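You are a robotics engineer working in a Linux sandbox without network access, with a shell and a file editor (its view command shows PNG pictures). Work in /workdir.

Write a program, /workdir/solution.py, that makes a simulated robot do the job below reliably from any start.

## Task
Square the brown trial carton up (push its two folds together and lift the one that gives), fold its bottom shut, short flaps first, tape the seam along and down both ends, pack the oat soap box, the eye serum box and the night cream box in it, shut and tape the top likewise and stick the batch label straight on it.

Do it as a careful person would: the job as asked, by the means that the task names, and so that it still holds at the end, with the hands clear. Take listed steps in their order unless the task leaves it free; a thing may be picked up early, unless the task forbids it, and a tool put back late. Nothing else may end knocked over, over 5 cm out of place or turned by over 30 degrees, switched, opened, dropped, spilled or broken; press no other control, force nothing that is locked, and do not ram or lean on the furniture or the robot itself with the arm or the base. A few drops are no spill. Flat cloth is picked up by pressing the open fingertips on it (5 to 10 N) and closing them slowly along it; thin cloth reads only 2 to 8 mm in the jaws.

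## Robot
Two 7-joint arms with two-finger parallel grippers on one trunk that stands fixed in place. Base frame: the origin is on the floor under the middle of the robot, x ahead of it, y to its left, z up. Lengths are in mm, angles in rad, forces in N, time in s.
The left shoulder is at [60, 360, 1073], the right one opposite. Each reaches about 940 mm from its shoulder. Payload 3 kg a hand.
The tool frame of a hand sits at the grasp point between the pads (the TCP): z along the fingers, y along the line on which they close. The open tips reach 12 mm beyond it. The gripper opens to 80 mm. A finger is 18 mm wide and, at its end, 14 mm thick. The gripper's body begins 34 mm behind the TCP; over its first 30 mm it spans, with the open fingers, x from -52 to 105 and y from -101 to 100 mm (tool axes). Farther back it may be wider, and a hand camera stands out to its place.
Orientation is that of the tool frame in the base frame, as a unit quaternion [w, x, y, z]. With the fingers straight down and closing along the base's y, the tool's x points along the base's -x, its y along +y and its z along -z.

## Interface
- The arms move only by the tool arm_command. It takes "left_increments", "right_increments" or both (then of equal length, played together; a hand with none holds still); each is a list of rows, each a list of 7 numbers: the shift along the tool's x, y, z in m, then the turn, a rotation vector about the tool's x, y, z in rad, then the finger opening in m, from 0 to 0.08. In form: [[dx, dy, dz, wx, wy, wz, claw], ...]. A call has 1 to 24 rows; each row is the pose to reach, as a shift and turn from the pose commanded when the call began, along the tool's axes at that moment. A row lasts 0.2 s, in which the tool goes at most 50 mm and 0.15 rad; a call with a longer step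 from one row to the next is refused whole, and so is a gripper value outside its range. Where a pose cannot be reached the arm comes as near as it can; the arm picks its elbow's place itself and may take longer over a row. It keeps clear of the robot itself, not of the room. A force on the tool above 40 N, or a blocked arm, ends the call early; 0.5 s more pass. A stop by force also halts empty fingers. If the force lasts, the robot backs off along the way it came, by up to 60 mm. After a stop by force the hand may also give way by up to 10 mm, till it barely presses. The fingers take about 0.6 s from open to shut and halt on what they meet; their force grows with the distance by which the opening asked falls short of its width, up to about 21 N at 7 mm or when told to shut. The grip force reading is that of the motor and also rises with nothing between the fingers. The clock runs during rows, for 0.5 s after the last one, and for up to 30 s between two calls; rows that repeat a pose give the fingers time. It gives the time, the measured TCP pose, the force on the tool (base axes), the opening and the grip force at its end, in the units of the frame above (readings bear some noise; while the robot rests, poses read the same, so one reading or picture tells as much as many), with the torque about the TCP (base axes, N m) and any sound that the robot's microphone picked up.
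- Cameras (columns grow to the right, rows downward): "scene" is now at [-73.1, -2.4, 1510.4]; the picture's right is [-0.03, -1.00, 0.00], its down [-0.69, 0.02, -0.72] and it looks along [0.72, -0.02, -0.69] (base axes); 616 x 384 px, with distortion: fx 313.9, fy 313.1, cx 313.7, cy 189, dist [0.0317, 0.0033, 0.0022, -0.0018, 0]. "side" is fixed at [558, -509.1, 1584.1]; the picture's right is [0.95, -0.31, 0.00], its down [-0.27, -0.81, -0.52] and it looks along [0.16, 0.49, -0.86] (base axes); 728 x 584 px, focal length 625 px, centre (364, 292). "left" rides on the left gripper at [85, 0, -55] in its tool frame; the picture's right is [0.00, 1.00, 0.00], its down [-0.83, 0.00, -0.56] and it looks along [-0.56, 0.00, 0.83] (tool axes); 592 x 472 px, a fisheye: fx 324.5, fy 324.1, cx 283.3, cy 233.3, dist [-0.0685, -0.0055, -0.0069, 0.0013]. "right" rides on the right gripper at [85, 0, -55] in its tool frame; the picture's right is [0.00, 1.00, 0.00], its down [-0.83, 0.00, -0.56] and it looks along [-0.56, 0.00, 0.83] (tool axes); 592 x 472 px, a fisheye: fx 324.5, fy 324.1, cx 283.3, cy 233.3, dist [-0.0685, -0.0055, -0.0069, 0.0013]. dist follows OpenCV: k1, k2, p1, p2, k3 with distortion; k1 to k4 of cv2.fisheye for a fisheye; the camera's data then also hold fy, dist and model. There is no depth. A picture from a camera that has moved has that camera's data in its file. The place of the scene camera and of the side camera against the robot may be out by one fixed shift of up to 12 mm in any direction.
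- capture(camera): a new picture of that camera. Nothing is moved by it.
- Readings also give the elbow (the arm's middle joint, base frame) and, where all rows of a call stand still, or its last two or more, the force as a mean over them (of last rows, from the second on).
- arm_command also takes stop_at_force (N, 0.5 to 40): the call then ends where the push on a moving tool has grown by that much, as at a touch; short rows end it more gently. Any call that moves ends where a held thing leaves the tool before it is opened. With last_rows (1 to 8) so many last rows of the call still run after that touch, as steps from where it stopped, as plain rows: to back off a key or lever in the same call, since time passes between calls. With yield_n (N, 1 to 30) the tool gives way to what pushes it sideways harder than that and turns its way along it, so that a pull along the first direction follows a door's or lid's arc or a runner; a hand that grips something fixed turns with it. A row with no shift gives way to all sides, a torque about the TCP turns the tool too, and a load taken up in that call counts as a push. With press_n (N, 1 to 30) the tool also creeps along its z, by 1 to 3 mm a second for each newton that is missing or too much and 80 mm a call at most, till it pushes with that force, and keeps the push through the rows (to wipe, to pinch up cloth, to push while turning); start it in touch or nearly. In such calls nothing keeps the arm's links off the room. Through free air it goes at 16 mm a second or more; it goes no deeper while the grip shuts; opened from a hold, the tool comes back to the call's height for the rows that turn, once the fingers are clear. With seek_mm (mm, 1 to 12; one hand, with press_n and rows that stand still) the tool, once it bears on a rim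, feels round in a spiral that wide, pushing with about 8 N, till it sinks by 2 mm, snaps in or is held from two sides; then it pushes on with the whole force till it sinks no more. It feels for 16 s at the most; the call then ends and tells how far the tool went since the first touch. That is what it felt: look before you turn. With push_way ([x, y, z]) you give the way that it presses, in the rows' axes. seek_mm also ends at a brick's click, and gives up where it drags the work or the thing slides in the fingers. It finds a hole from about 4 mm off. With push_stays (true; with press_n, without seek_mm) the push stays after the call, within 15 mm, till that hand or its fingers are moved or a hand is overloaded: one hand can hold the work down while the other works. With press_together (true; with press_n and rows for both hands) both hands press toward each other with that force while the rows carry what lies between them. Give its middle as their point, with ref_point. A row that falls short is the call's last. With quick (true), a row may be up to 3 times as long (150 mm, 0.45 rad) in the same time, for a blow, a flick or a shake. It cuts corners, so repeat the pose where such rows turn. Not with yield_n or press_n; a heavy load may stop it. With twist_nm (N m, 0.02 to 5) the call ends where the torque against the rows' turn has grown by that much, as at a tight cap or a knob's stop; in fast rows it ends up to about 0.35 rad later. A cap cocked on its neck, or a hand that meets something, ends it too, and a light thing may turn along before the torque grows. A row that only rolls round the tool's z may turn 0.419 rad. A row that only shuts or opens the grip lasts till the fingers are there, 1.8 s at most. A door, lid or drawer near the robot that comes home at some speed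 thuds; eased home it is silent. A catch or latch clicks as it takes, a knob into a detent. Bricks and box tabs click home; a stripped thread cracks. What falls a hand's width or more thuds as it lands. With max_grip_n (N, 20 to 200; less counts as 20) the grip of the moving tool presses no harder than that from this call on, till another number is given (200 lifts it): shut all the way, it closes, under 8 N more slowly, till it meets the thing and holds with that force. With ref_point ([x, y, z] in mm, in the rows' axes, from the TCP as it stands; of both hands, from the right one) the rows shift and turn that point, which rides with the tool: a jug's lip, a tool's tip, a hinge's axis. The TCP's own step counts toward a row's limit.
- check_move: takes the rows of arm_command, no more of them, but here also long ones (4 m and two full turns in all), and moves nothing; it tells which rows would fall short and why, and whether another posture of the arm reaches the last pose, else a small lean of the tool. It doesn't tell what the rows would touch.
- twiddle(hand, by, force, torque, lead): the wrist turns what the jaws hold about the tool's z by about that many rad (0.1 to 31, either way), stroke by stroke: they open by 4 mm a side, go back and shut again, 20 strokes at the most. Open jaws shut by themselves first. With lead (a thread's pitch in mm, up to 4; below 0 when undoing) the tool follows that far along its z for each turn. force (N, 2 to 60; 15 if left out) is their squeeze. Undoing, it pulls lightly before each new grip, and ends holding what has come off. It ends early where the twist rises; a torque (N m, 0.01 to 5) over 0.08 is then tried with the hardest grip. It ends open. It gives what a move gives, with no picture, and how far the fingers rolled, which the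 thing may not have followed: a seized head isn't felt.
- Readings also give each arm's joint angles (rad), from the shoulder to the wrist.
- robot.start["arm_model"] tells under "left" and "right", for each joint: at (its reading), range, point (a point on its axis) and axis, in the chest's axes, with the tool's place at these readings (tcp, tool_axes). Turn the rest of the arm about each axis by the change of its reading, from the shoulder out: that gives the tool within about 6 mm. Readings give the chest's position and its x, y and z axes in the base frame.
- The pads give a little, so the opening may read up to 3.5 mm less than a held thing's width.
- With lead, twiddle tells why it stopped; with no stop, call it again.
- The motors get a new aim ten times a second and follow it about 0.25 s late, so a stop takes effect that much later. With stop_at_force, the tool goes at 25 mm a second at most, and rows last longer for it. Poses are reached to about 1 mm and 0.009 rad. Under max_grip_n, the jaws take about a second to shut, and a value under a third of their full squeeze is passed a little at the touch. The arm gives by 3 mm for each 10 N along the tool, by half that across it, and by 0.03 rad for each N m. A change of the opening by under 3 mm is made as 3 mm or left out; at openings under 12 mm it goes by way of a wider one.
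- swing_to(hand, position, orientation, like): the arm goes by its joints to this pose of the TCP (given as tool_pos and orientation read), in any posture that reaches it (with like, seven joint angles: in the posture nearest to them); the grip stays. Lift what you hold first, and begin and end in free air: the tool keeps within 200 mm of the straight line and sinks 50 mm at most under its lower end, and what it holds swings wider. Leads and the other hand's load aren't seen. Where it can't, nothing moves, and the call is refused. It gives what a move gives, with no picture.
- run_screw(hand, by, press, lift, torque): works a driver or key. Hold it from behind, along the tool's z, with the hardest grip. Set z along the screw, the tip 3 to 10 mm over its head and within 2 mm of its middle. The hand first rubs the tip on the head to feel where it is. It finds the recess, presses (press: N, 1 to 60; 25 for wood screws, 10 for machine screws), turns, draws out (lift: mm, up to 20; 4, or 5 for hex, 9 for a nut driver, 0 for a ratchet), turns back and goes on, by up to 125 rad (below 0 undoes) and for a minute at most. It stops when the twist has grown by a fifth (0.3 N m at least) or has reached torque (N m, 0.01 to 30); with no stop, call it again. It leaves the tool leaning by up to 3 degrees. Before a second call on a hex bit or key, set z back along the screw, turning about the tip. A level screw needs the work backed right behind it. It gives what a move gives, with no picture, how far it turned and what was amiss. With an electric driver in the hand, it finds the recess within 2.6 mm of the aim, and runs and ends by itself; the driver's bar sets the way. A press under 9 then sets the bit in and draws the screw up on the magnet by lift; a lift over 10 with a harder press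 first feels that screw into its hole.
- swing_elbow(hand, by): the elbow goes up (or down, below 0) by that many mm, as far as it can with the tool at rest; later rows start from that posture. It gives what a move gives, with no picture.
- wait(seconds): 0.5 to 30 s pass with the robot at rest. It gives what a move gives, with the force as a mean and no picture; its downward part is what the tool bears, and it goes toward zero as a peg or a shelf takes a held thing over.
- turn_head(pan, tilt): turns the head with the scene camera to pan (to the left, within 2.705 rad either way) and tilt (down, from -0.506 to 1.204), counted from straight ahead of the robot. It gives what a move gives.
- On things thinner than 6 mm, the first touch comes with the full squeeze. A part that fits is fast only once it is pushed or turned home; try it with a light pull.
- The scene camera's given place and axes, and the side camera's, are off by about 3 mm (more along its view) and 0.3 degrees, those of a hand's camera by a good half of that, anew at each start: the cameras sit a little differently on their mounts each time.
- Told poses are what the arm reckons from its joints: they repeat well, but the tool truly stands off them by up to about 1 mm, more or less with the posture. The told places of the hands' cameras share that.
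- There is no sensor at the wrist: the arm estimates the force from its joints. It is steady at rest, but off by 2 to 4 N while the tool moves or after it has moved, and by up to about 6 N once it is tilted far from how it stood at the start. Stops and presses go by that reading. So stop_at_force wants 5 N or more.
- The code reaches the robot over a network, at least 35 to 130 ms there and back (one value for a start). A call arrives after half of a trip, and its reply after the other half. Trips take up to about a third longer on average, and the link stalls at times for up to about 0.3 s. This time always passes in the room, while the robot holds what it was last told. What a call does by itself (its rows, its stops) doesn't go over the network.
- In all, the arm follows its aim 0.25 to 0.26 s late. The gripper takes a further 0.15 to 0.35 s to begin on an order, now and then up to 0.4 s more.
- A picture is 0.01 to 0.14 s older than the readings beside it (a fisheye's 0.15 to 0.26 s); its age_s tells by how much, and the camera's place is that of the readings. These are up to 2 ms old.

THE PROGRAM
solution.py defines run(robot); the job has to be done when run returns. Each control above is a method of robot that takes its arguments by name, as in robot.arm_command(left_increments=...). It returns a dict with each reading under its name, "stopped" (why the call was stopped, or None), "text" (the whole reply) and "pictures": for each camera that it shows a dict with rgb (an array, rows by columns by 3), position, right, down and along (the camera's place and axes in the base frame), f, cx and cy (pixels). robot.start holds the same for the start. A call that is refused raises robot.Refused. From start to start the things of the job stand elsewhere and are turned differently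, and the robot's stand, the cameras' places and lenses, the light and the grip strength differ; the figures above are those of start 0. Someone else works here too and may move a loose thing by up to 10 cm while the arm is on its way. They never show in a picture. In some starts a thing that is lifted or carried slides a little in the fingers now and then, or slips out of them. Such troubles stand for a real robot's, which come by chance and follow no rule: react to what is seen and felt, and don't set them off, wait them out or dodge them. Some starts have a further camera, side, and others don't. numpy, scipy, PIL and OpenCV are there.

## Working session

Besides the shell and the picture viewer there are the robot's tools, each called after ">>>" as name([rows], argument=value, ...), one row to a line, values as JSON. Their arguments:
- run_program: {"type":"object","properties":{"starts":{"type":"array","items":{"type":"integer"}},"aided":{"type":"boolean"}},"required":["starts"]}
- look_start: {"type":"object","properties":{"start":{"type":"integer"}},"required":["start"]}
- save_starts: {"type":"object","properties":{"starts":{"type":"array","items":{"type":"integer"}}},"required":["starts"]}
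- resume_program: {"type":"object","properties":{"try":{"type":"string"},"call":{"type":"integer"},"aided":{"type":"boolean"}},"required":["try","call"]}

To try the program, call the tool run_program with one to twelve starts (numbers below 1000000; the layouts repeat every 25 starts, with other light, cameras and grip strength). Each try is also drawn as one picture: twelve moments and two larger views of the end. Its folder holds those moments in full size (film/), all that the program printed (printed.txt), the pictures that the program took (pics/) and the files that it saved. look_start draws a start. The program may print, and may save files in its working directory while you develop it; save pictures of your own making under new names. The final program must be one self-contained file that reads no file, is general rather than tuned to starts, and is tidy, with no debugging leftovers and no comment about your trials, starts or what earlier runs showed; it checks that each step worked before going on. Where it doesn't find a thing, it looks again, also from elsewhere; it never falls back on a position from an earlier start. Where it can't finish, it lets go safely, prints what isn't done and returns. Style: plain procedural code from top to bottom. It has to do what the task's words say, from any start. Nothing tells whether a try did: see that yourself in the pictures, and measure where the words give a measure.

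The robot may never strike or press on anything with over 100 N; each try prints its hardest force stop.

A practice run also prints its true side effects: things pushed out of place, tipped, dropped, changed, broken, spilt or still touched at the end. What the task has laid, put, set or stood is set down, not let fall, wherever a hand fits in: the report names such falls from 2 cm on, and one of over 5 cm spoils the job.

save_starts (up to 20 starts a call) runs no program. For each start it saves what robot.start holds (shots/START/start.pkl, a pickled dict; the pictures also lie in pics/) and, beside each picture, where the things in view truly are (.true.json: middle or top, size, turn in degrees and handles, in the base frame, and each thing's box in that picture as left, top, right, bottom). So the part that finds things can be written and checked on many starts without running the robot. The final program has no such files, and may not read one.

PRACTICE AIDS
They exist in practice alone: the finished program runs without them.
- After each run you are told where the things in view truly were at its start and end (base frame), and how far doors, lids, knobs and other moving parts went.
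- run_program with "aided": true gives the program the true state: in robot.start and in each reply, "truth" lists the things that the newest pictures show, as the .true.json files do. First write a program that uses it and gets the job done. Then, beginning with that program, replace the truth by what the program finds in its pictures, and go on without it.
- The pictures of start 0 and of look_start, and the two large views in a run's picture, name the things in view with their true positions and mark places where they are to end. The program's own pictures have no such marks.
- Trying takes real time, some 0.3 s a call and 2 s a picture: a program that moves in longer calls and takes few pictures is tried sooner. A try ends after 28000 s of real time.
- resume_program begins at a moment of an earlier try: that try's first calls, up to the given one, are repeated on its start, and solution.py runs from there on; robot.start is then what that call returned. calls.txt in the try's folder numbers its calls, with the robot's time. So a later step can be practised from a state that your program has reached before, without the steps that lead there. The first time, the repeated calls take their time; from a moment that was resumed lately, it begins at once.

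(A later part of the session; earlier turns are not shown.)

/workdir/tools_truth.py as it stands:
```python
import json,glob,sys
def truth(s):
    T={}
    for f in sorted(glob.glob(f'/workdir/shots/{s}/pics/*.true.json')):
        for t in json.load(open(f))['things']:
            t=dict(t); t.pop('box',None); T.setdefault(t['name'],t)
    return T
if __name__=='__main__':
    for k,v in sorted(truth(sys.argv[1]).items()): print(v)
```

```bash
cd /workdir; python3 - <<'E'
from tools_truth import truth
import pickle,os
for s in range(30):
    T=truth(s); d=pickle.load(open(f'shots/{s}/start.pkl','rb'))
    print(s, list(d['pictures']), d['left_tool_pos'], d['right_tool_pos'], d['chest position'], d['head pan, tilt'])
    for n in T:
        if 'flap' in n or 'wall' in n: continue
        t=T[n]; print('    ',n,t.get('centre',t.get('top')),t['size'],t['yaw'])
E
```

```text
0 ['scene', 'right', 'left', 'side'] [631.4, 277.8, 993.8] [483.9, -235.2, 1003.9] [0.0, 0.0, 1073.1] [-0.026, 0.764]
     brown trial carton [735.0, 105.0, 732.0] [220.0, 101.0, 4.0] -90.0
     oat soap box [609.0, -346.0, 745.0] [80.0, 52.0, 30.0] 164.0
     brown trial carton inside [690.0, 105.0, 808.0] [208.0, 138.0] -90.0
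     eye serum box [826.0, -206.0, 747.0] [100.0, 34.0, 34.0] -142.0
     night cream box [751.0, -374.0, 750.0] [52.0, 52.0, 40.0] -60.0
     batch label [675.0, 315.0, 805.0] [76.0, 114.0, 0.0] -90.0
     label feeder [701.0, 315.0, 767.0] [120.0, 118.0, 75.0] -90.0
     blue tape gun [764.0, 469.0, 759.0] [307.0, 125.0, 58.0] 10.0
1 ['scene', 'right', 'left', 'side'] [473.2, 289.7, 1050.3] [640.3, -131.6, 1051.7] [-0.2, -0.0, 1072.9] [0.12, 0.778]
     oat soap box [753.0, -102.0, 745.0] [80.0, 52.0, 30.0] 145.0
     brown trial carton inside [635.0, 199.0, 808.0] [208.0, 138.0] -71.0
     eye serum box [587.0, -91.0, 747.0] [100.0, 34.0, 34.0] -91.0
     night cream box [623.0, -198.0, 750.0] [52.0, 52.0, 40.0] 135.0
     batch label [651.0, 448.0, 805.0] [76.0, 114.0, 0.0] -82.0
     label feeder [677.0, 451.0, 767.0] [120.0, 118.0, 75.0] -82.0
2 ['scene', 'right', 'left', 'side'] [489.4, 155.5, 1013.1] [483.1, -179.8, 1069.5] [0.0, -0.0, 1072.9] [0.017, 0.808]
     brown trial carton [735.0, 105.0, 732.0] [220.0, 101.0, 4.0] -90.0
     oat soap box [617.0, -418.0, 745.0] [80.0, 52.0, 30.0] -3.0
     brown trial carton inside [690.0, 105.0, 808.0] [208.0, 138.0] -90.0
     eye serum box [833.0, -316.0, 747.0] [100.0, 34.0, 34.0] 118.0
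     night cream box [730.0, -294.0, 750.0] [52.0, 52.0, 40.0] 59.0
     batch label [675.0, 315.0, 805.0] [76.0, 114.0, 0.0] -90.0
     label feeder [701.0, 315.0, 767.0] [120.0, 118.0, 75.0] -90.0
3 ['scene', 'right', 'left', 'side'] [497.4, 273.5, 1028.7] [377.4, -636.0, 998.5] [0.1, 0.0, 1072.8] [0.086, 0.777]
     oat soap box [664.0, -316.0, 745.0] [80.0, 52.0, 30.0] 43.0
     brown trial carton inside [677.0, 139.0, 808.0] [208.0, 138.0] -88.0
     eye serum box [795.0, -206.0, 747.0] [100.0, 34.0, 34.0] 50.0
     night cream box [770.0, -316.0, 750.0] [52.0, 52.0, 40.0] -54.0
     batch label [725.0, 349.0, 805.0] [76.0, 114.0, 0.0] -87.0
     label feeder [751.0, 350.0, 767.0] [120.0, 118.0, 75.0] -87.0
4 ['scene', 'right', 'left', 'side'] [391.0, 374.6, 985.0] [483.2, -41.1, 1009.6] [0.1, 0.1, 1073.0] [0.209, 0.749]
     brown trial carton [704.0, 299.0, 732.0] [220.0, 101.0, 4.0] -104.0
     oat soap box [752.0, -198.0, 745.0] [80.0, 52.0, 30.0] 66.0
     brown trial carton inside [661.0, 310.0, 808.0] [208.0, 138.0] -104.0
     eye serum box [802.0, -38.0, 747.0] [100.0, 34.0, 34.0] 96.0
     night cream box [671.0, -24.0, 750.0] [52.0, 52.0, 40.0] 63.0
     batch label [696.0, 505.0, 805.0] [76.0, 114.0, 0.0] -94.0
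     label feeder [722.0, 503.0, 767.0] [120.0, 118.0, 75.0] -94.0
5 ['scene', 'right', 'left', 'side'] [569.2, 259.0, 1050.7] [479.0, -268.9, 1062.7] [-0.0, -0.0, 1072.9] [0.058, 0.792]
     brown trial carton [682.0, 85.0, 732.0] [220.0, 101.0, 4.0] -76.0
     oat soap box [796.0, -223.0, 745.0] [80.0, 52.0, 30.0] 121.0
     brown trial carton inside [639.0, 75.0, 808.0] [208.0, 138.0] -76.0
     eye serum box [793.0, -347.0, 747.0] [100.0, 34.0, 34.0] -157.0
     night cream box [609.0, -287.0, 750.0] [52.0, 52.0, 40.0] 179.0
     batch label [678.0, 304.0, 805.0] [76.0, 114.0, 0.0] -94.0
     label feeder [704.0, 302.0, 767.0] [120.0, 118.0, 75.0] -94.0
     blue tape gun [764.0, 469.0, 759.0] [307.0, 125.0, 58.0] 10.0
6 ['scene', 'right', 'left', 'side'] [497.6, 265.8, 988.8] [484.5, -210.4, 1019.6] [0.2, -0.0, 1073.0] [-0.054, 0.752]
     brown trial carton [649.0, 132.0, 732.0] [220.0, 101.0, 4.0] -83.0
     oat soap box [705.0, -218.0, 745.0] [80.0, 52.0, 30.0] 170.0
     brown trial carton inside [604.0, 127.0, 808.0] [208.0, 138.0] -83.0
     eye serum box [660.0, -355.0, 747.0] [100.0, 34.0, 34.0] 44.0
     night cream box [872.0, -130.0, 750.0] [52.0, 52.0, 40.0] 46.0
     batch label [710.0, 342.0, 805.0] [76.0, 114.0, 0.0] -87.0
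     label feeder [736.0, 343.0, 767.0] [120.0, 118.0, 75.0] -87.0
7 ['scene', 'right', 'left', 'side'] [480.9, 316.5, 1015.7] [503.7, -167.2, 1057.7] [0.2, 0.0, 1073.0] [0.15, 0.81]
     brown trial carton [714.0, 208.0, 732.0] [220.0, 101.0, 4.0] -89.0
     oat soap box [626.0, -235.0, 745.0] [80.0, 52.0, 30.0] -31.0
     brown trial carton inside [669.0, 207.0, 808.0] [208.0, 138.0] -89.0
     eye serum box [840.0, -171.0, 747.0] [100.0, 34.0, 34.0] -99.0
     night cream box [629.0, -118.0, 750.0] [52.0, 52.0, 40.0] -146.0
     batch label [713.0, 453.0, 805.0] [76.0, 114.0, 0.0] -94.0
     label feeder [739.0, 451.0, 767.0] [120.0, 118.0, 75.0] -94.0
8 ['scene', 'right', 'left', 'side'] [523.8, 216.2, 1033.5] [387.5, -622.8, 985.7] [0.1, 0.1, 1072.9] [0.038, 0.752]
     oat soap box [692.0, -361.0, 745.0] [80.0, 52.0, 30.0] 23.0
     brown trial carton inside [690.0, 155.0, 808.0] [208.0, 138.0] -90.0
     eye serum box [720.0, -165.0, 747.0] [100.0, 34.0, 34.0] 89.0
     night cream box [816.0, -144.0, 750.0] [52.0, 52.0, 40.0] 92.0
     batch label [675.0, 365.0, 805.0] [76.0, 114.0, 0.0] -90.0
     label feeder [701.0, 365.0, 767.0] [120.0, 118.0, 75.0] -90.0
9 ['scene', 'right', 'left', 'side'] [665.7, 214.9, 1001.4] [509.5, -304.3, 1063.7] [0.0, -0.1, 1073.1] [0.058, 0.771]
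     brown trial carton [682.0, 62.0, 732.0] [220.0, 101.0, 4.0] -86.0
     oat soap box [732.0, -362.0, 745.0] [80.0, 52.0, 30.0] 148.0
     brown trial carton inside [638.0, 59.0, 808.0] [208.0, 138.0] -86.0
     eye serum box [864.0, -295.0, 747.0] [100.0, 34.0, 34.0] 161.0
     night cream box [681.0, -264.0, 750.0] [52.0, 52.0, 40.0] -44.0
     batch label [720.0, 308.0, 805.0] [76.0, 114.0, 0.0] -101.0
     label feeder [745.0, 303.0, 767.0] [120.0, 118.0, 75.0] -101.0
     blue tape gun [814.0, 469.0, 759.0] [307.0, 125.0, 58.0] 10.0
10 ['scene', 'right', 'left', 'side'] [544.7, 393.7, 1018.5] [517.8, -135.5, 1019.1] [-0.0, 0.2, 1072.9] [0.056, 0.752]
     brown trial carton [735.0, 255.0, 732.0] [220.0, 101.0, 4.0] -90.0
     oat soap box [820.0, -60.0, 745.0] [80.0, 52.0, 30.0] -92.0
     brown trial carton inside [690.0, 255.0, 808.0] [208.0, 138.0] -90.0
     eye serum box [759.0, -195.0, 747.0] [100.0, 34.0, 34.0] -42.0
     night cream box [643.0, -265.0, 750.0] [52.0, 52.0, 40.0] -14.0
     batch label [675.0, 465.0, 805.0] [76.0, 114.0, 0.0] -90.0
     label feeder [701.0, 465.0, 767.0] [120.0, 118.0, 75.0] -90.0
     blue tape gun [764.0, 619.0, 759.0] [307.0, 125.0, 58.0] 10.0
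11 ['scene', 'right', 'left', 'side'] [489.4, 449.1, 992.5] [483.3, -42.7, 1022.4] [0.2, -0.1, 1073.0] [0.18, 0.78]
     brown trial carton [735.0, 305.0, 732.0] [220.0, 101.0, 4.0] -90.0
     oat soap box [692.0, -212.0, 745.0] [80.0, 52.0, 30.0] 38.0
     brown trial carton inside [690.0, 305.0, 808.0] [208.0, 138.0] -90.0
     eye serum box [817.0, -70.0, 747.0] [100.0, 34.0, 34.0] 119.0
     night cream box [639.0, -77.0, 750.0] [52.0, 52.0, 40.0] 87.0
     batch label [675.0, 515.0, 805.0] [76.0, 114.0, 0.0] -90.0
     label feeder [701.0, 515.0, 767.0] [120.0, 118.0, 75.0] -90.0
     blue tape gun [764.0, 669.0, 759.0] [307.0, 125.0, 58.0] 10.0
12 ['scene', 'right', 'left', 'side'] [509.9, 335.0, 1045.3] [662.1, -112.1, 1019.3] [-0.0, -0.0, 1073.0] [0.147, 0.78]
     oat soap box [674.0, -72.0, 745.0] [80.0, 52.0, 30.0] 146.0
     brown trial carton inside [679.0, 267.0, 808.0] [208.0, 138.0] -100.0
     eye serum box [587.0, -73.0, 747.0] [100.0, 34.0, 34.0] -93.0
     night cream box [644.0, -243.0, 750.0] [52.0, 52.0, 40.0] -134.0
     batch label [757.0, 457.0, 805.0] [76.0, 114.0, 0.0] -93.0
     label feeder [783.0, 456.0, 767.0] [120.0, 118.0, 75.0] -93.0
13 ['scene', 'right', 'left', 'side'] [472.4, 298.7, 1010.3] [538.4, -100.8, 1025.6] [-0.0, 0.1, 1072.9] [0.145, 0.771]
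     brown trial carton [765.0, 289.0, 732.0] [220.0, 101.0, 4.0] -98.0
     oat soap box [745.0, -102.0, 745.0] [80.0, 52.0, 30.0] 95.0
     brown trial carton inside [721.0, 295.0, 808.0] [208.0, 138.0] -98.0
     eye serum box [662.0, -113.0, 747.0] [100.0, 34.0, 34.0] -67.0
     night cream box [671.0, -235.0, 750.0] [52.0, 52.0, 40.0] 131.0
     batch label [747.0, 501.0, 805.0] [76.0, 114.0, 0.0] -80.0
     label feeder [772.0, 505.0, 767.0] [120.0, 118.0, 75.0] -80.0
14 ['scene', 'right', 'left', 'side'] [547.1, 265.0, 1065.7] [568.3, -294.7, 1050.6] [-0.1, -0.1, 1072.9] [0.0, 0.742]
     brown trial carton [699.0, 92.0, 732.0] [220.0, 101.0, 4.0] -84.0
     oat soap box [766.0, -399.0, 745.0] [80.0, 52.0, 30.0] -45.0
     brown trial carton inside [655.0, 87.0, 808.0] [208.0, 138.0] -84.0
     eye serum box [888.0, -244.0, 747.0] [100.0, 34.0, 34.0] 36.0
     night cream box [671.0, -263.0, 750.0] [52.0, 52.0, 40.0] -152.0
     batch label [713.0, 311.0, 805.0] [76.0, 114.0, 0.0] -93.0
     label feeder [739.0, 310.0, 767.0] [120.0, 118.0, 75.0] -93.0
15 ['scene', 'right', 'left', 'side'] [603.9, 238.9, 1008.5] [587.1, -229.6, 1049.1] [0.0, -0.2, 1072.9] [0.058, 0.81]
     oat soap box [674.0, -360.0, 745.0] [80.0, 52.0, 30.0] 79.0
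     brown trial carton inside [690.0, 105.0, 808.0] [208.0, 138.0] -90.0
     eye serum box [793.0, -276.0, 747.0] [100.0, 34.0, 34.0] 153.0
     night cream box [590.0, -219.0, 750.0] [52.0, 52.0, 40.0] -57.0
     batch label [675.0, 315.0, 805.0] [76.0, 114.0, 0.0] -90.0
     label feeder [701.0, 315.0, 767.0] [120.0, 118.0, 75.0] -90.0
     blue tape gun [764.0, 469.0, 759.0] [307.0, 125.0, 58.0] 10.0
16 ['scene', 'right', 'left', 'side'] [602.4, 349.8, 1007.7] [597.6, -231.7, 1028.4] [-0.0, 0.1, 1073.0] [0.044, 0.773]
     brown trial carton [735.0, 155.0, 732.0] [220.0, 101.0, 4.0] -90.0
     oat soap box [608.0, -355.0, 745.0] [80.0, 52.0, 30.0] 178.0
     brown trial carton inside [690.0, 155.0, 808.0] [208.0, 138.0] -90.0
     eye serum box [777.0, -164.0, 747.0] [100.0, 34.0, 34.0] -48.0
     night cream box [655.0, -265.0, 750.0] [52.0, 52.0, 40.0] -57.0
     batch label [675.0, 365.0, 805.0] [76.0, 114.0, 0.0] -90.0
     label feeder [701.0, 365.0, 767.0] [120.0, 118.0, 75.0] -90.0
     blue tape gun [764.0, 519.0, 759.0] [307.0, 125.0, 58.0] 10.0
17 ['scene', 'right', 'left', 'side'] [571.5, 266.9, 1039.9] [539.9, -213.1, 1004.8] [0.0, 0.1, 1072.9] [0.024, 0.763]
     oat soap box [672.0, -334.0, 745.0] [80.0, 52.0, 30.0] -108.0
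     brown trial carton inside [677.0, 201.0, 808.0] [208.0, 138.0] -95.0
     eye serum box [762.0, -128.0, 747.0] [100.0, 34.0, 34.0] 15.0
     night cream box [761.0, -213.0, 750.0] [52.0, 52.0, 40.0] 150.0
     batch label [685.0, 405.0, 805.0] [76.0, 114.0, 0.0] -96.0
     label feeder [711.0, 403.0, 767.0] [120.0, 118.0, 75.0] -96.0
18 ['scene', 'right', 'left', 'side'] [512.7, 358.5, 1040.0] [597.6, -141.7, 1055.5] [-0.0, 0.2, 1073.1] [0.113, 0.784]
     brown trial carton [735.0, 255.0, 732.0] [220.0, 101.0, 4.0] -90.0
     oat soap box [668.0, -141.0, 745.0] [80.0, 52.0, 30.0] 93.0
     brown trial carton inside [690.0, 255.0, 808.0] [208.0, 138.0] -90.0
     eye serum box [698.0, -275.0, 747.0] [100.0, 34.0, 34.0] -57.0
     night cream box [583.0, -252.0, 750.0] [52.0, 52.0, 40.0] 109.0
     batch label [675.0, 465.0, 805.0] [76.0, 114.0, 0.0] -90.0
     label feeder [701.0, 465.0, 767.0] [120.0, 118.0, 75.0] -90.0
19 ['scene', 'right', 'left', 'side'] [489.2, 460.3, 970.6] [484.4, -26.9, 1069.5] [0.0, 0.1, 1073.1] [0.175, 0.778]
     brown trial carton [727.0, 301.0, 732.0] [220.0, 101.0, 4.0] -80.0
     oat soap box [643.0, -246.0, 745.0] [80.0, 52.0, 30.0] -155.0
     brown trial carton inside [683.0, 293.0, 808.0] [208.0, 138.0] -80.0
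     eye serum box [791.0, -22.0, 747.0] [100.0, 34.0, 34.0] -38.0
     night cream box [616.0, -84.0, 750.0] [52.0, 52.0, 40.0] -18.0
     batch label [679.0, 500.0, 805.0] [76.0, 114.0, 0.0] -89.0
     label feeder [705.0, 500.0, 767.0] [120.0, 118.0, 75.0] -89.0
     blue tape gun [764.0, 669.0, 759.0] [307.0, 125.0, 58.0] 10.0
20 ['scene', 'right', 'left', 'side'] [491.4, 384.0, 1012.8] [530.7, -91.6, 1051.3] [-0.0, 0.0, 1073.0] [0.166, 0.759]
     brown trial carton [655.0, 301.0, 732.0] [220.0, 101.0, 4.0] -81.0
     oat soap box [682.0, -10.0, 745.0] [80.0, 52.0, 30.0] -157.0
     brown trial carton inside [611.0, 294.0, 808.0] [208.0, 138.0] -81.0
     eye serum box [864.0, -2.0, 747.0] [100.0, 34.0, 34.0] -134.0
     night cream box [713.0, -260.0, 750.0] [52.0, 52.0, 40.0] -39.0
     batch label [652.0, 507.0, 805.0] [76.0, 114.0, 0.0] -88.0
     label feeder [678.0, 508.0, 767.0] [120.0, 118.0, 75.0] -88.0
21 ['scene', 'right', 'left', 'side'] [527.5, 215.9, 1056.1] [573.8, -223.2, 980.9] [-0.1, 0.0, 1073.0] [-0.024, 0.773]
     brown trial carton [735.0, 105.0, 732.0] [220.0, 101.0, 4.0] -90.0
     oat soap box [614.0, -282.0, 745.0] [80.0, 52.0, 30.0] 171.0
     brown trial carton inside [690.0, 105.0, 808.0] [208.0, 138.0] -90.0
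     eye serum box [643.0, -421.0, 747.0] [100.0, 34.0, 34.0] 178.0
     night cream box [766.0, -235.0, 750.0] [52.0, 52.0, 40.0] 35.0
     batch label [675.0, 315.0, 805.0] [76.0, 114.0, 0.0] -90.0
     label feeder [701.0, 315.0, 767.0] [120.0, 118.0, 75.0] -90.0
22 ['scene', 'right', 'left', 'side'] [515.3, 252.9, 1042.3] [601.4, -233.6, 1073.5] [-0.2, -0.1, 1072.9] [-0.072, 0.74]
     brown trial carton [715.0, 129.0, 732.0] [220.0, 101.0, 4.0] -94.0
     oat soap box [690.0, -330.0, 745.0] [80.0, 52.0, 30.0] -150.0
     brown trial carton inside [671.0, 132.0, 808.0] [208.0, 138.0] -94.0
     eye serum box [912.0, -115.0, 747.0] [100.0, 34.0, 34.0] -17.0
     night cream box [750.0, -194.0, 750.0] [52.0, 52.0, 40.0] -76.0
     batch label [759.0, 347.0, 805.0] [76.0, 114.0, 0.0] -81.0
     label feeder [785.0, 351.0, 767.0] [120.0, 118.0, 75.0] -81.0
23 ['scene', 'right', 'left', 'side'] [615.2, 293.1, 969.4] [384.7, -625.9, 1015.3] [-0.0, 0.0, 1073.1] [-0.047, 0.754]
     brown trial carton [710.0, 165.0, 732.0] [220.0, 101.0, 4.0] -80.0
     oat soap box [726.0, -355.0, 745.0] [80.0, 52.0, 30.0] -102.0
     brown trial carton inside [666.0, 157.0, 808.0] [208.0, 138.0] -80.0
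     eye serum box [716.0, -160.0, 747.0] [100.0, 34.0, 34.0] 171.0
     night cream box [784.0, -244.0, 750.0] [52.0, 52.0, 40.0] 94.0
     batch label [638.0, 360.0, 805.0] [76.0, 114.0, 0.0] -89.0
     label feeder [664.0, 361.0, 767.0] [120.0, 118.0, 75.0] -89.0
     blue tape gun [764.0, 519.0, 759.0] [307.0, 125.0, 58.0] 10.0
24 ['scene', 'right', 'left', 'side'] [561.8, 250.6, 1036.6] [516.3, -143.4, 1049.2] [-0.1, 0.0, 1073.1] [0.099, 0.754]
     brown trial carton [713.0, 156.0, 732.0] [220.0, 101.0, 4.0] -98.0
     oat soap box [733.0, -326.0, 745.0] [80.0, 52.0, 30.0] -107.0
     brown trial carton inside [669.0, 162.0, 808.0] [208.0, 138.0] -98.0
     eye serum box [913.0, -180.0, 747.0] [100.0, 34.0, 34.0] -142.0
     night cream box [626.0, -127.0, 750.0] [52.0, 52.0, 40.0] -83.0
     batch label [665.0, 403.0, 805.0] [76.0, 114.0, 0.0] -101.0
     label feeder [690.0, 398.0, 767.0] [120.0, 118.0, 75.0] -101.0
25 ['scene', 'right', 'left', 'side'] [662.1, 221.0, 1048.8] [526.3, -210.5, 999.3] [-0.2, 0.2, 1073.0] [-0.07, 0.759]
     oat soap box [609.0, -346.0, 745.0] [80.0, 52.0, 30.0] 164.0
     brown trial carton inside [690.0, 105.0, 808.0] [208.0, 138.0] -90.0
     eye serum box [826.0, -206.0, 747.0] [100.0, 34.0, 34.0] -142.0
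     night cream box [751.0, -374.0, 750.0] [52.0, 52.0, 40.0] -60.0
     batch label [675.0, 315.0, 805.0] [76.0, 114.0, 0.0] -90.0
     label feeder [701.0, 315.0, 767.0] [120.0, 118.0, 75.0] -90.0
     blue tape gun [764.0, 469.0, 759.0] [307.0, 125.0, 58.0] 10.0
26 ['scene', 'right', 'left', 'side'] [477.4, 323.2, 1001.6] [658.7, -193.9, 1045.9] [-0.0, -0.1, 1072.9] [0.187, 0.789]
     brown trial carton [677.0, 213.0, 732.0] [220.0, 101.0, 4.0] -71.0
     oat soap box [753.0, -102.0, 745.0] [80.0, 52.0, 30.0] 145.0
     brown trial carton inside [635.0, 199.0, 808.0] [208.0, 138.0] -71.0
     eye serum box [587.0, -90.0, 747.0] [100.0, 34.0, 34.0] -91.0
     night cream box [623.0, -197.0, 750.0] [52.0, 52.0, 40.0] 135.0
     batch label [651.0, 448.0, 805.0] [76.0, 114.0, 0.0] -82.0
     label feeder [677.0, 452.0, 767.0] [120.0, 118.0, 75.0] -82.0
27 ['scene', 'right', 'left', 'side'] [534.2, 201.5, 1050.0] [609.9, -290.8, 1057.6] [0.0, 0.1, 1072.9] [-0.019, 0.757]
     brown trial carton [735.0, 105.0, 732.0] [220.0, 101.0, 4.0] -90.0
     oat soap box [617.0, -418.0, 745.0] [80.0, 52.0, 30.0] -3.0
     brown trial carton inside [690.0, 105.0, 808.0] [208.0, 138.0] -90.0
     eye serum box [833.0, -316.0, 747.0] [100.0, 34.0, 34.0] 118.0
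     night cream box [730.0, -294.0, 750.0] [52.0, 52.0, 40.0] 59.0
     batch label [675.0, 315.0, 805.0] [76.0, 114.0, 0.0] -90.0
     label feeder [701.0, 315.0, 767.0] [120.0, 118.0, 75.0] -90.0
28 ['scene', 'right', 'left', 'side'] [565.7, 261.1, 1022.6] [651.1, -237.2, 1027.1] [-0.1, -0.1, 1073.1] [-0.049, 0.766]
     oat soap box [664.0, -316.0, 745.0] [80.0, 52.0, 30.0] 43.0
     brown trial carton inside [677.0, 139.0, 808.0] [208.0, 138.0] -88.0
     eye serum box [795.0, -206.0, 747.0] [100.0, 34.0, 34.0] 50.0
     night cream box [770.0, -316.0, 750.0] [52.0, 52.0, 40.0] -54.0
     batch label [725.0, 349.0, 805.0] [76.0, 114.0, 0.0] -87.0
     label feeder [751.0, 350.0, 767.0] [120.0, 118.0, 75.0] -87.0
29 ['scene', 'right', 'left', 'side'] [537.8, 439.7, 1066.4] [680.3, -107.5, 1070.2] [0.0, -0.1, 1073.1] [0.162, 0.771]
     oat soap box [752.0, -198.0, 745.0] [80.0, 52.0, 30.0] 66.0
     brown trial carton inside [661.0, 310.0, 808.0] [208.0, 138.0] -104.0
     eye serum box [802.0, -38.0, 747.0] [100.0, 34.0, 34.0] 96.0
     night cream box [671.0, -24.0, 750.0] [52.0, 52.0, 40.0] 63.0
     batch label [696.0, 505.0, 805.0] [76.0, 114.0, 0.0] -94.0
     label feeder [722.0, 503.0, 767.0] [120.0, 118.0, 75.0] -94.0
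```

```bash
cd /workdir; python3 - <<'E'
from PIL import Image
im=Image.open('shots/0/pics/000_side.png'); print(im.size)
im.crop((470,0,728,340)).resize((258*4,340*4),Image.LANCZOS).save('/tmp/a.png')
im.resize((728*2,584*2),Image.LANCZOS).save('/tmp/b.png')
E
```

```text
(728, 584)
```

View /tmp/a.png

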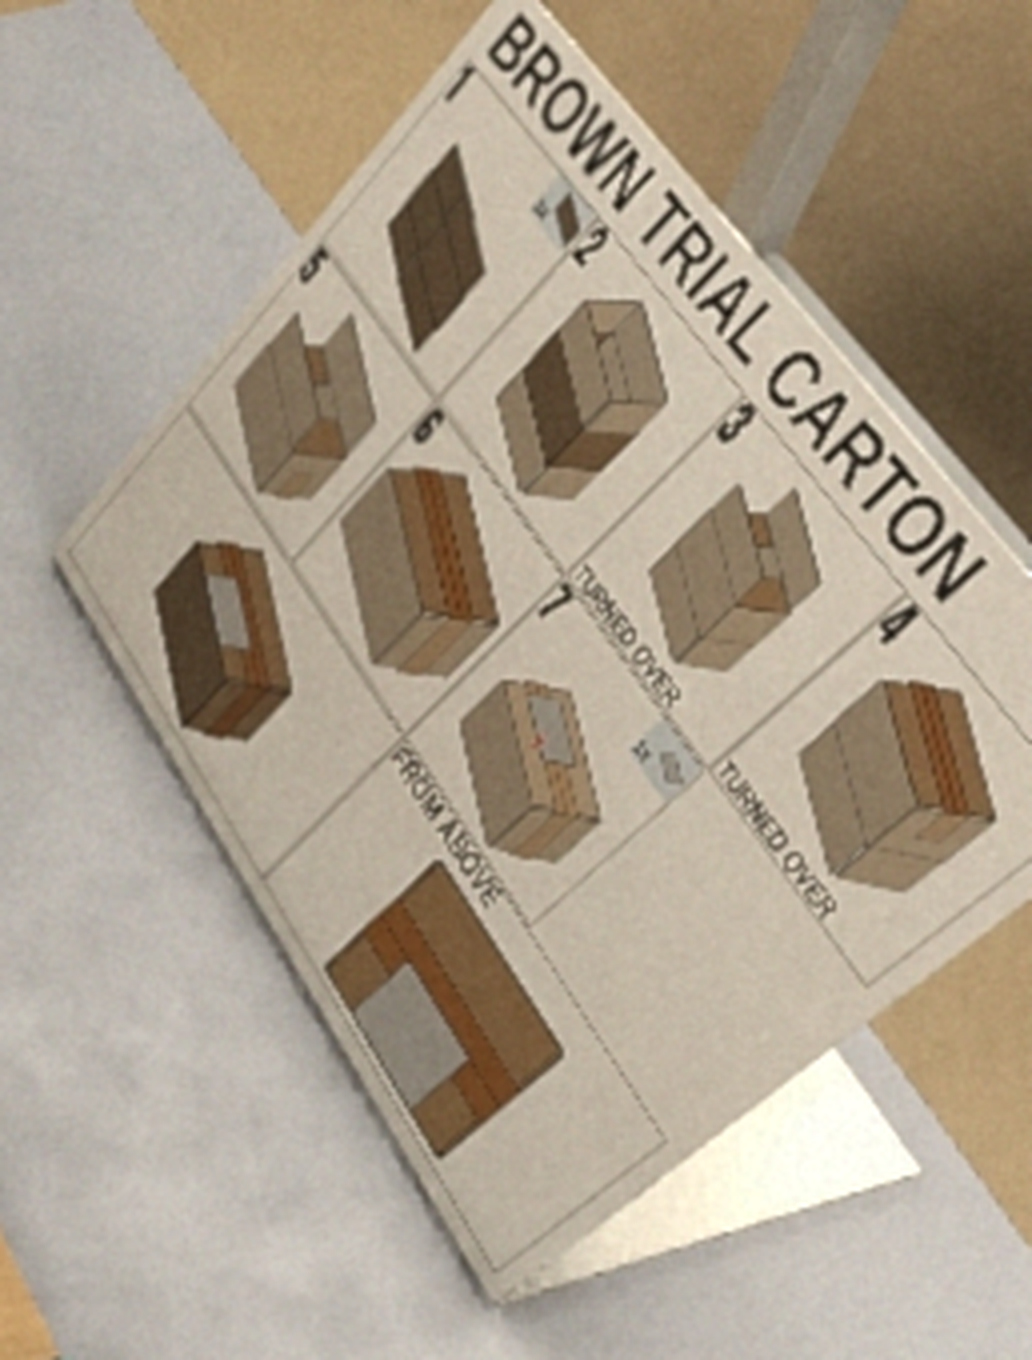

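View /tmp/b.png

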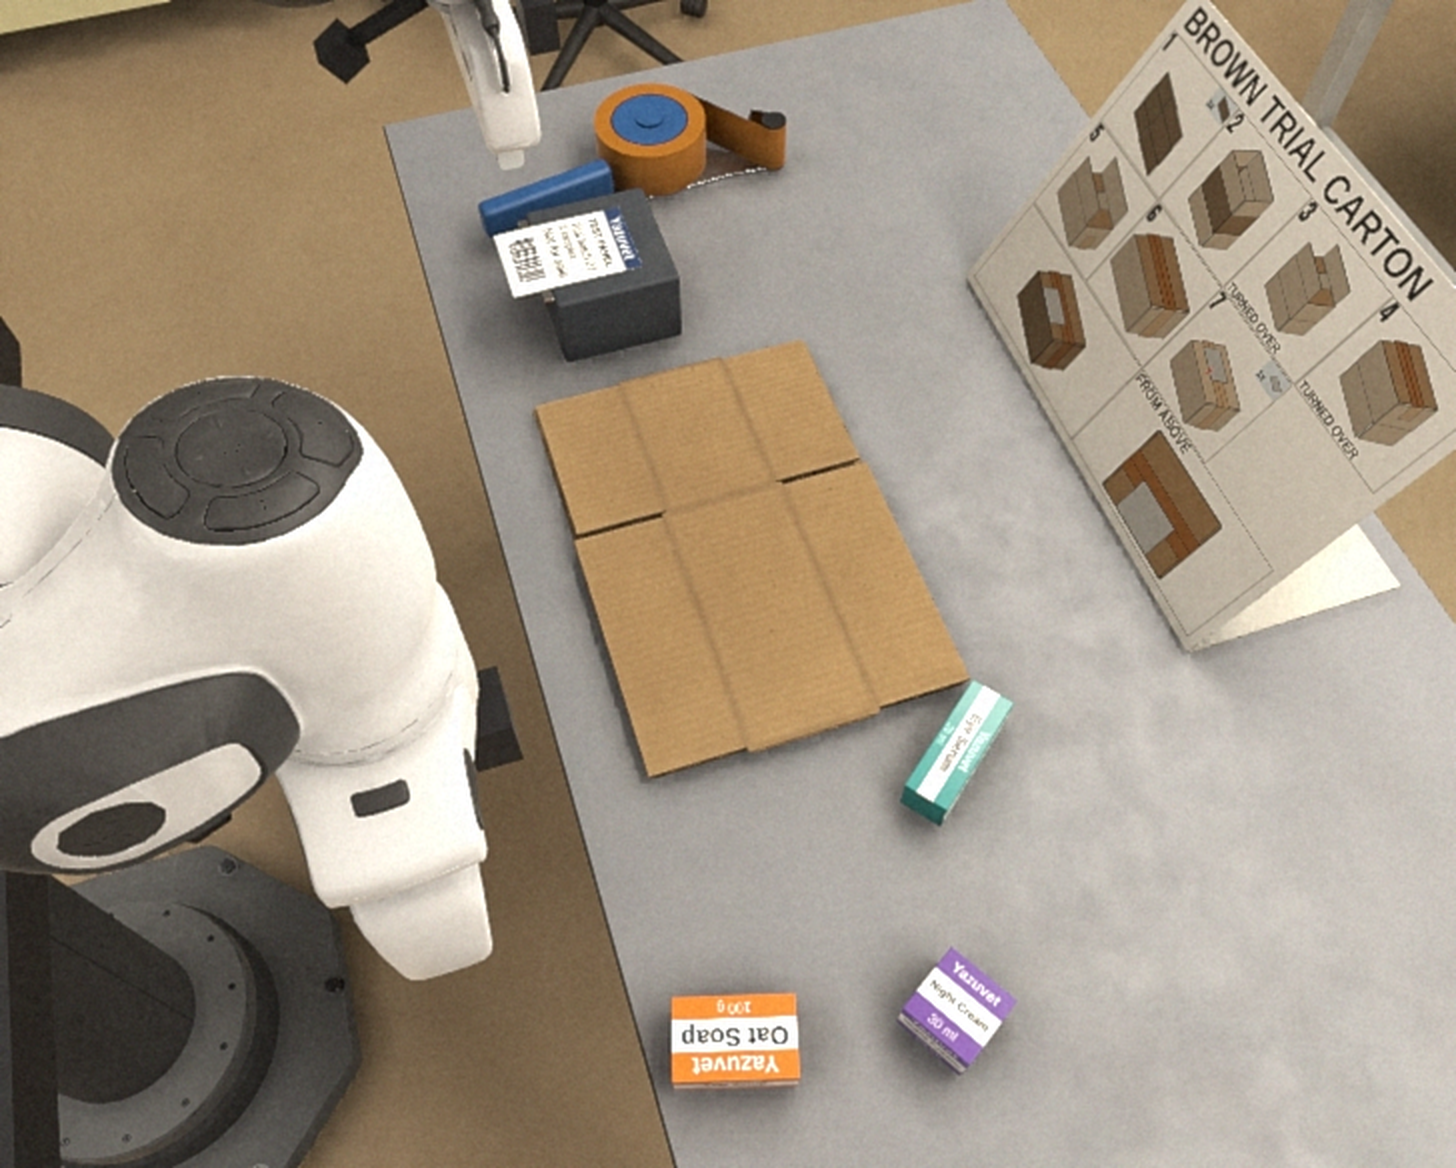

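```bash
cd /workdir; cat > sheet.py <<'E'
import sys
from PIL import Image, ImageDraw
def sheet(files,out,cols,scale=1.0,crop=None,labels=None):
    ims=[Image.open(f).convert('RGB') if isinstance(f,str) else f for f in files]
    if crop: ims=[i.crop(crop) for i in ims]
    ims=[i.resize((int(i.width*scale),int(i.height*scale)),Image.LANCZOS) for i in ims]
    w=max(i.width for i in ims);h=max(i.height for i in ims)
    rows=(len(ims)+cols-1)//cols
    S=Image.new('RGB',(w*cols,h*rows))
    d=ImageDraw.Draw(S)
    for k,i in enumerate(ims):
        S.paste(i,(k%cols*w,k//cols*h))
        lab=labels[k] if labels else (files[k][-28:] if isinstance(files[k],str) else str(k))
        d.rectangle((k%cols*w,k//cols*h,k%cols*w+6*len(lab)+4,k//cols*h+12),fill=(0,0,0))
        d.text((k%cols*w+2,k//cols*h),lab,fill=(255,255,0))
    S.save(out)
if __name__=='__main__':
    sheet(sys.argv[4:],sys.argv[1],int(sys.argv[2]),float(sys.argv[3]))
E
python3 - <<'E'
from sheet import sheet
sheet([f'shots/{s}/pics/000_side.png' for s in range(1,13)],'/tmp/a.png',4,0.62)
sheet([f'shots/{s}/pics/000_scene.png' for s in range(13,25)],'/tmp/b.png',3,1.0,crop=(0,30,616,290))
E
```

```text
(no output)
```

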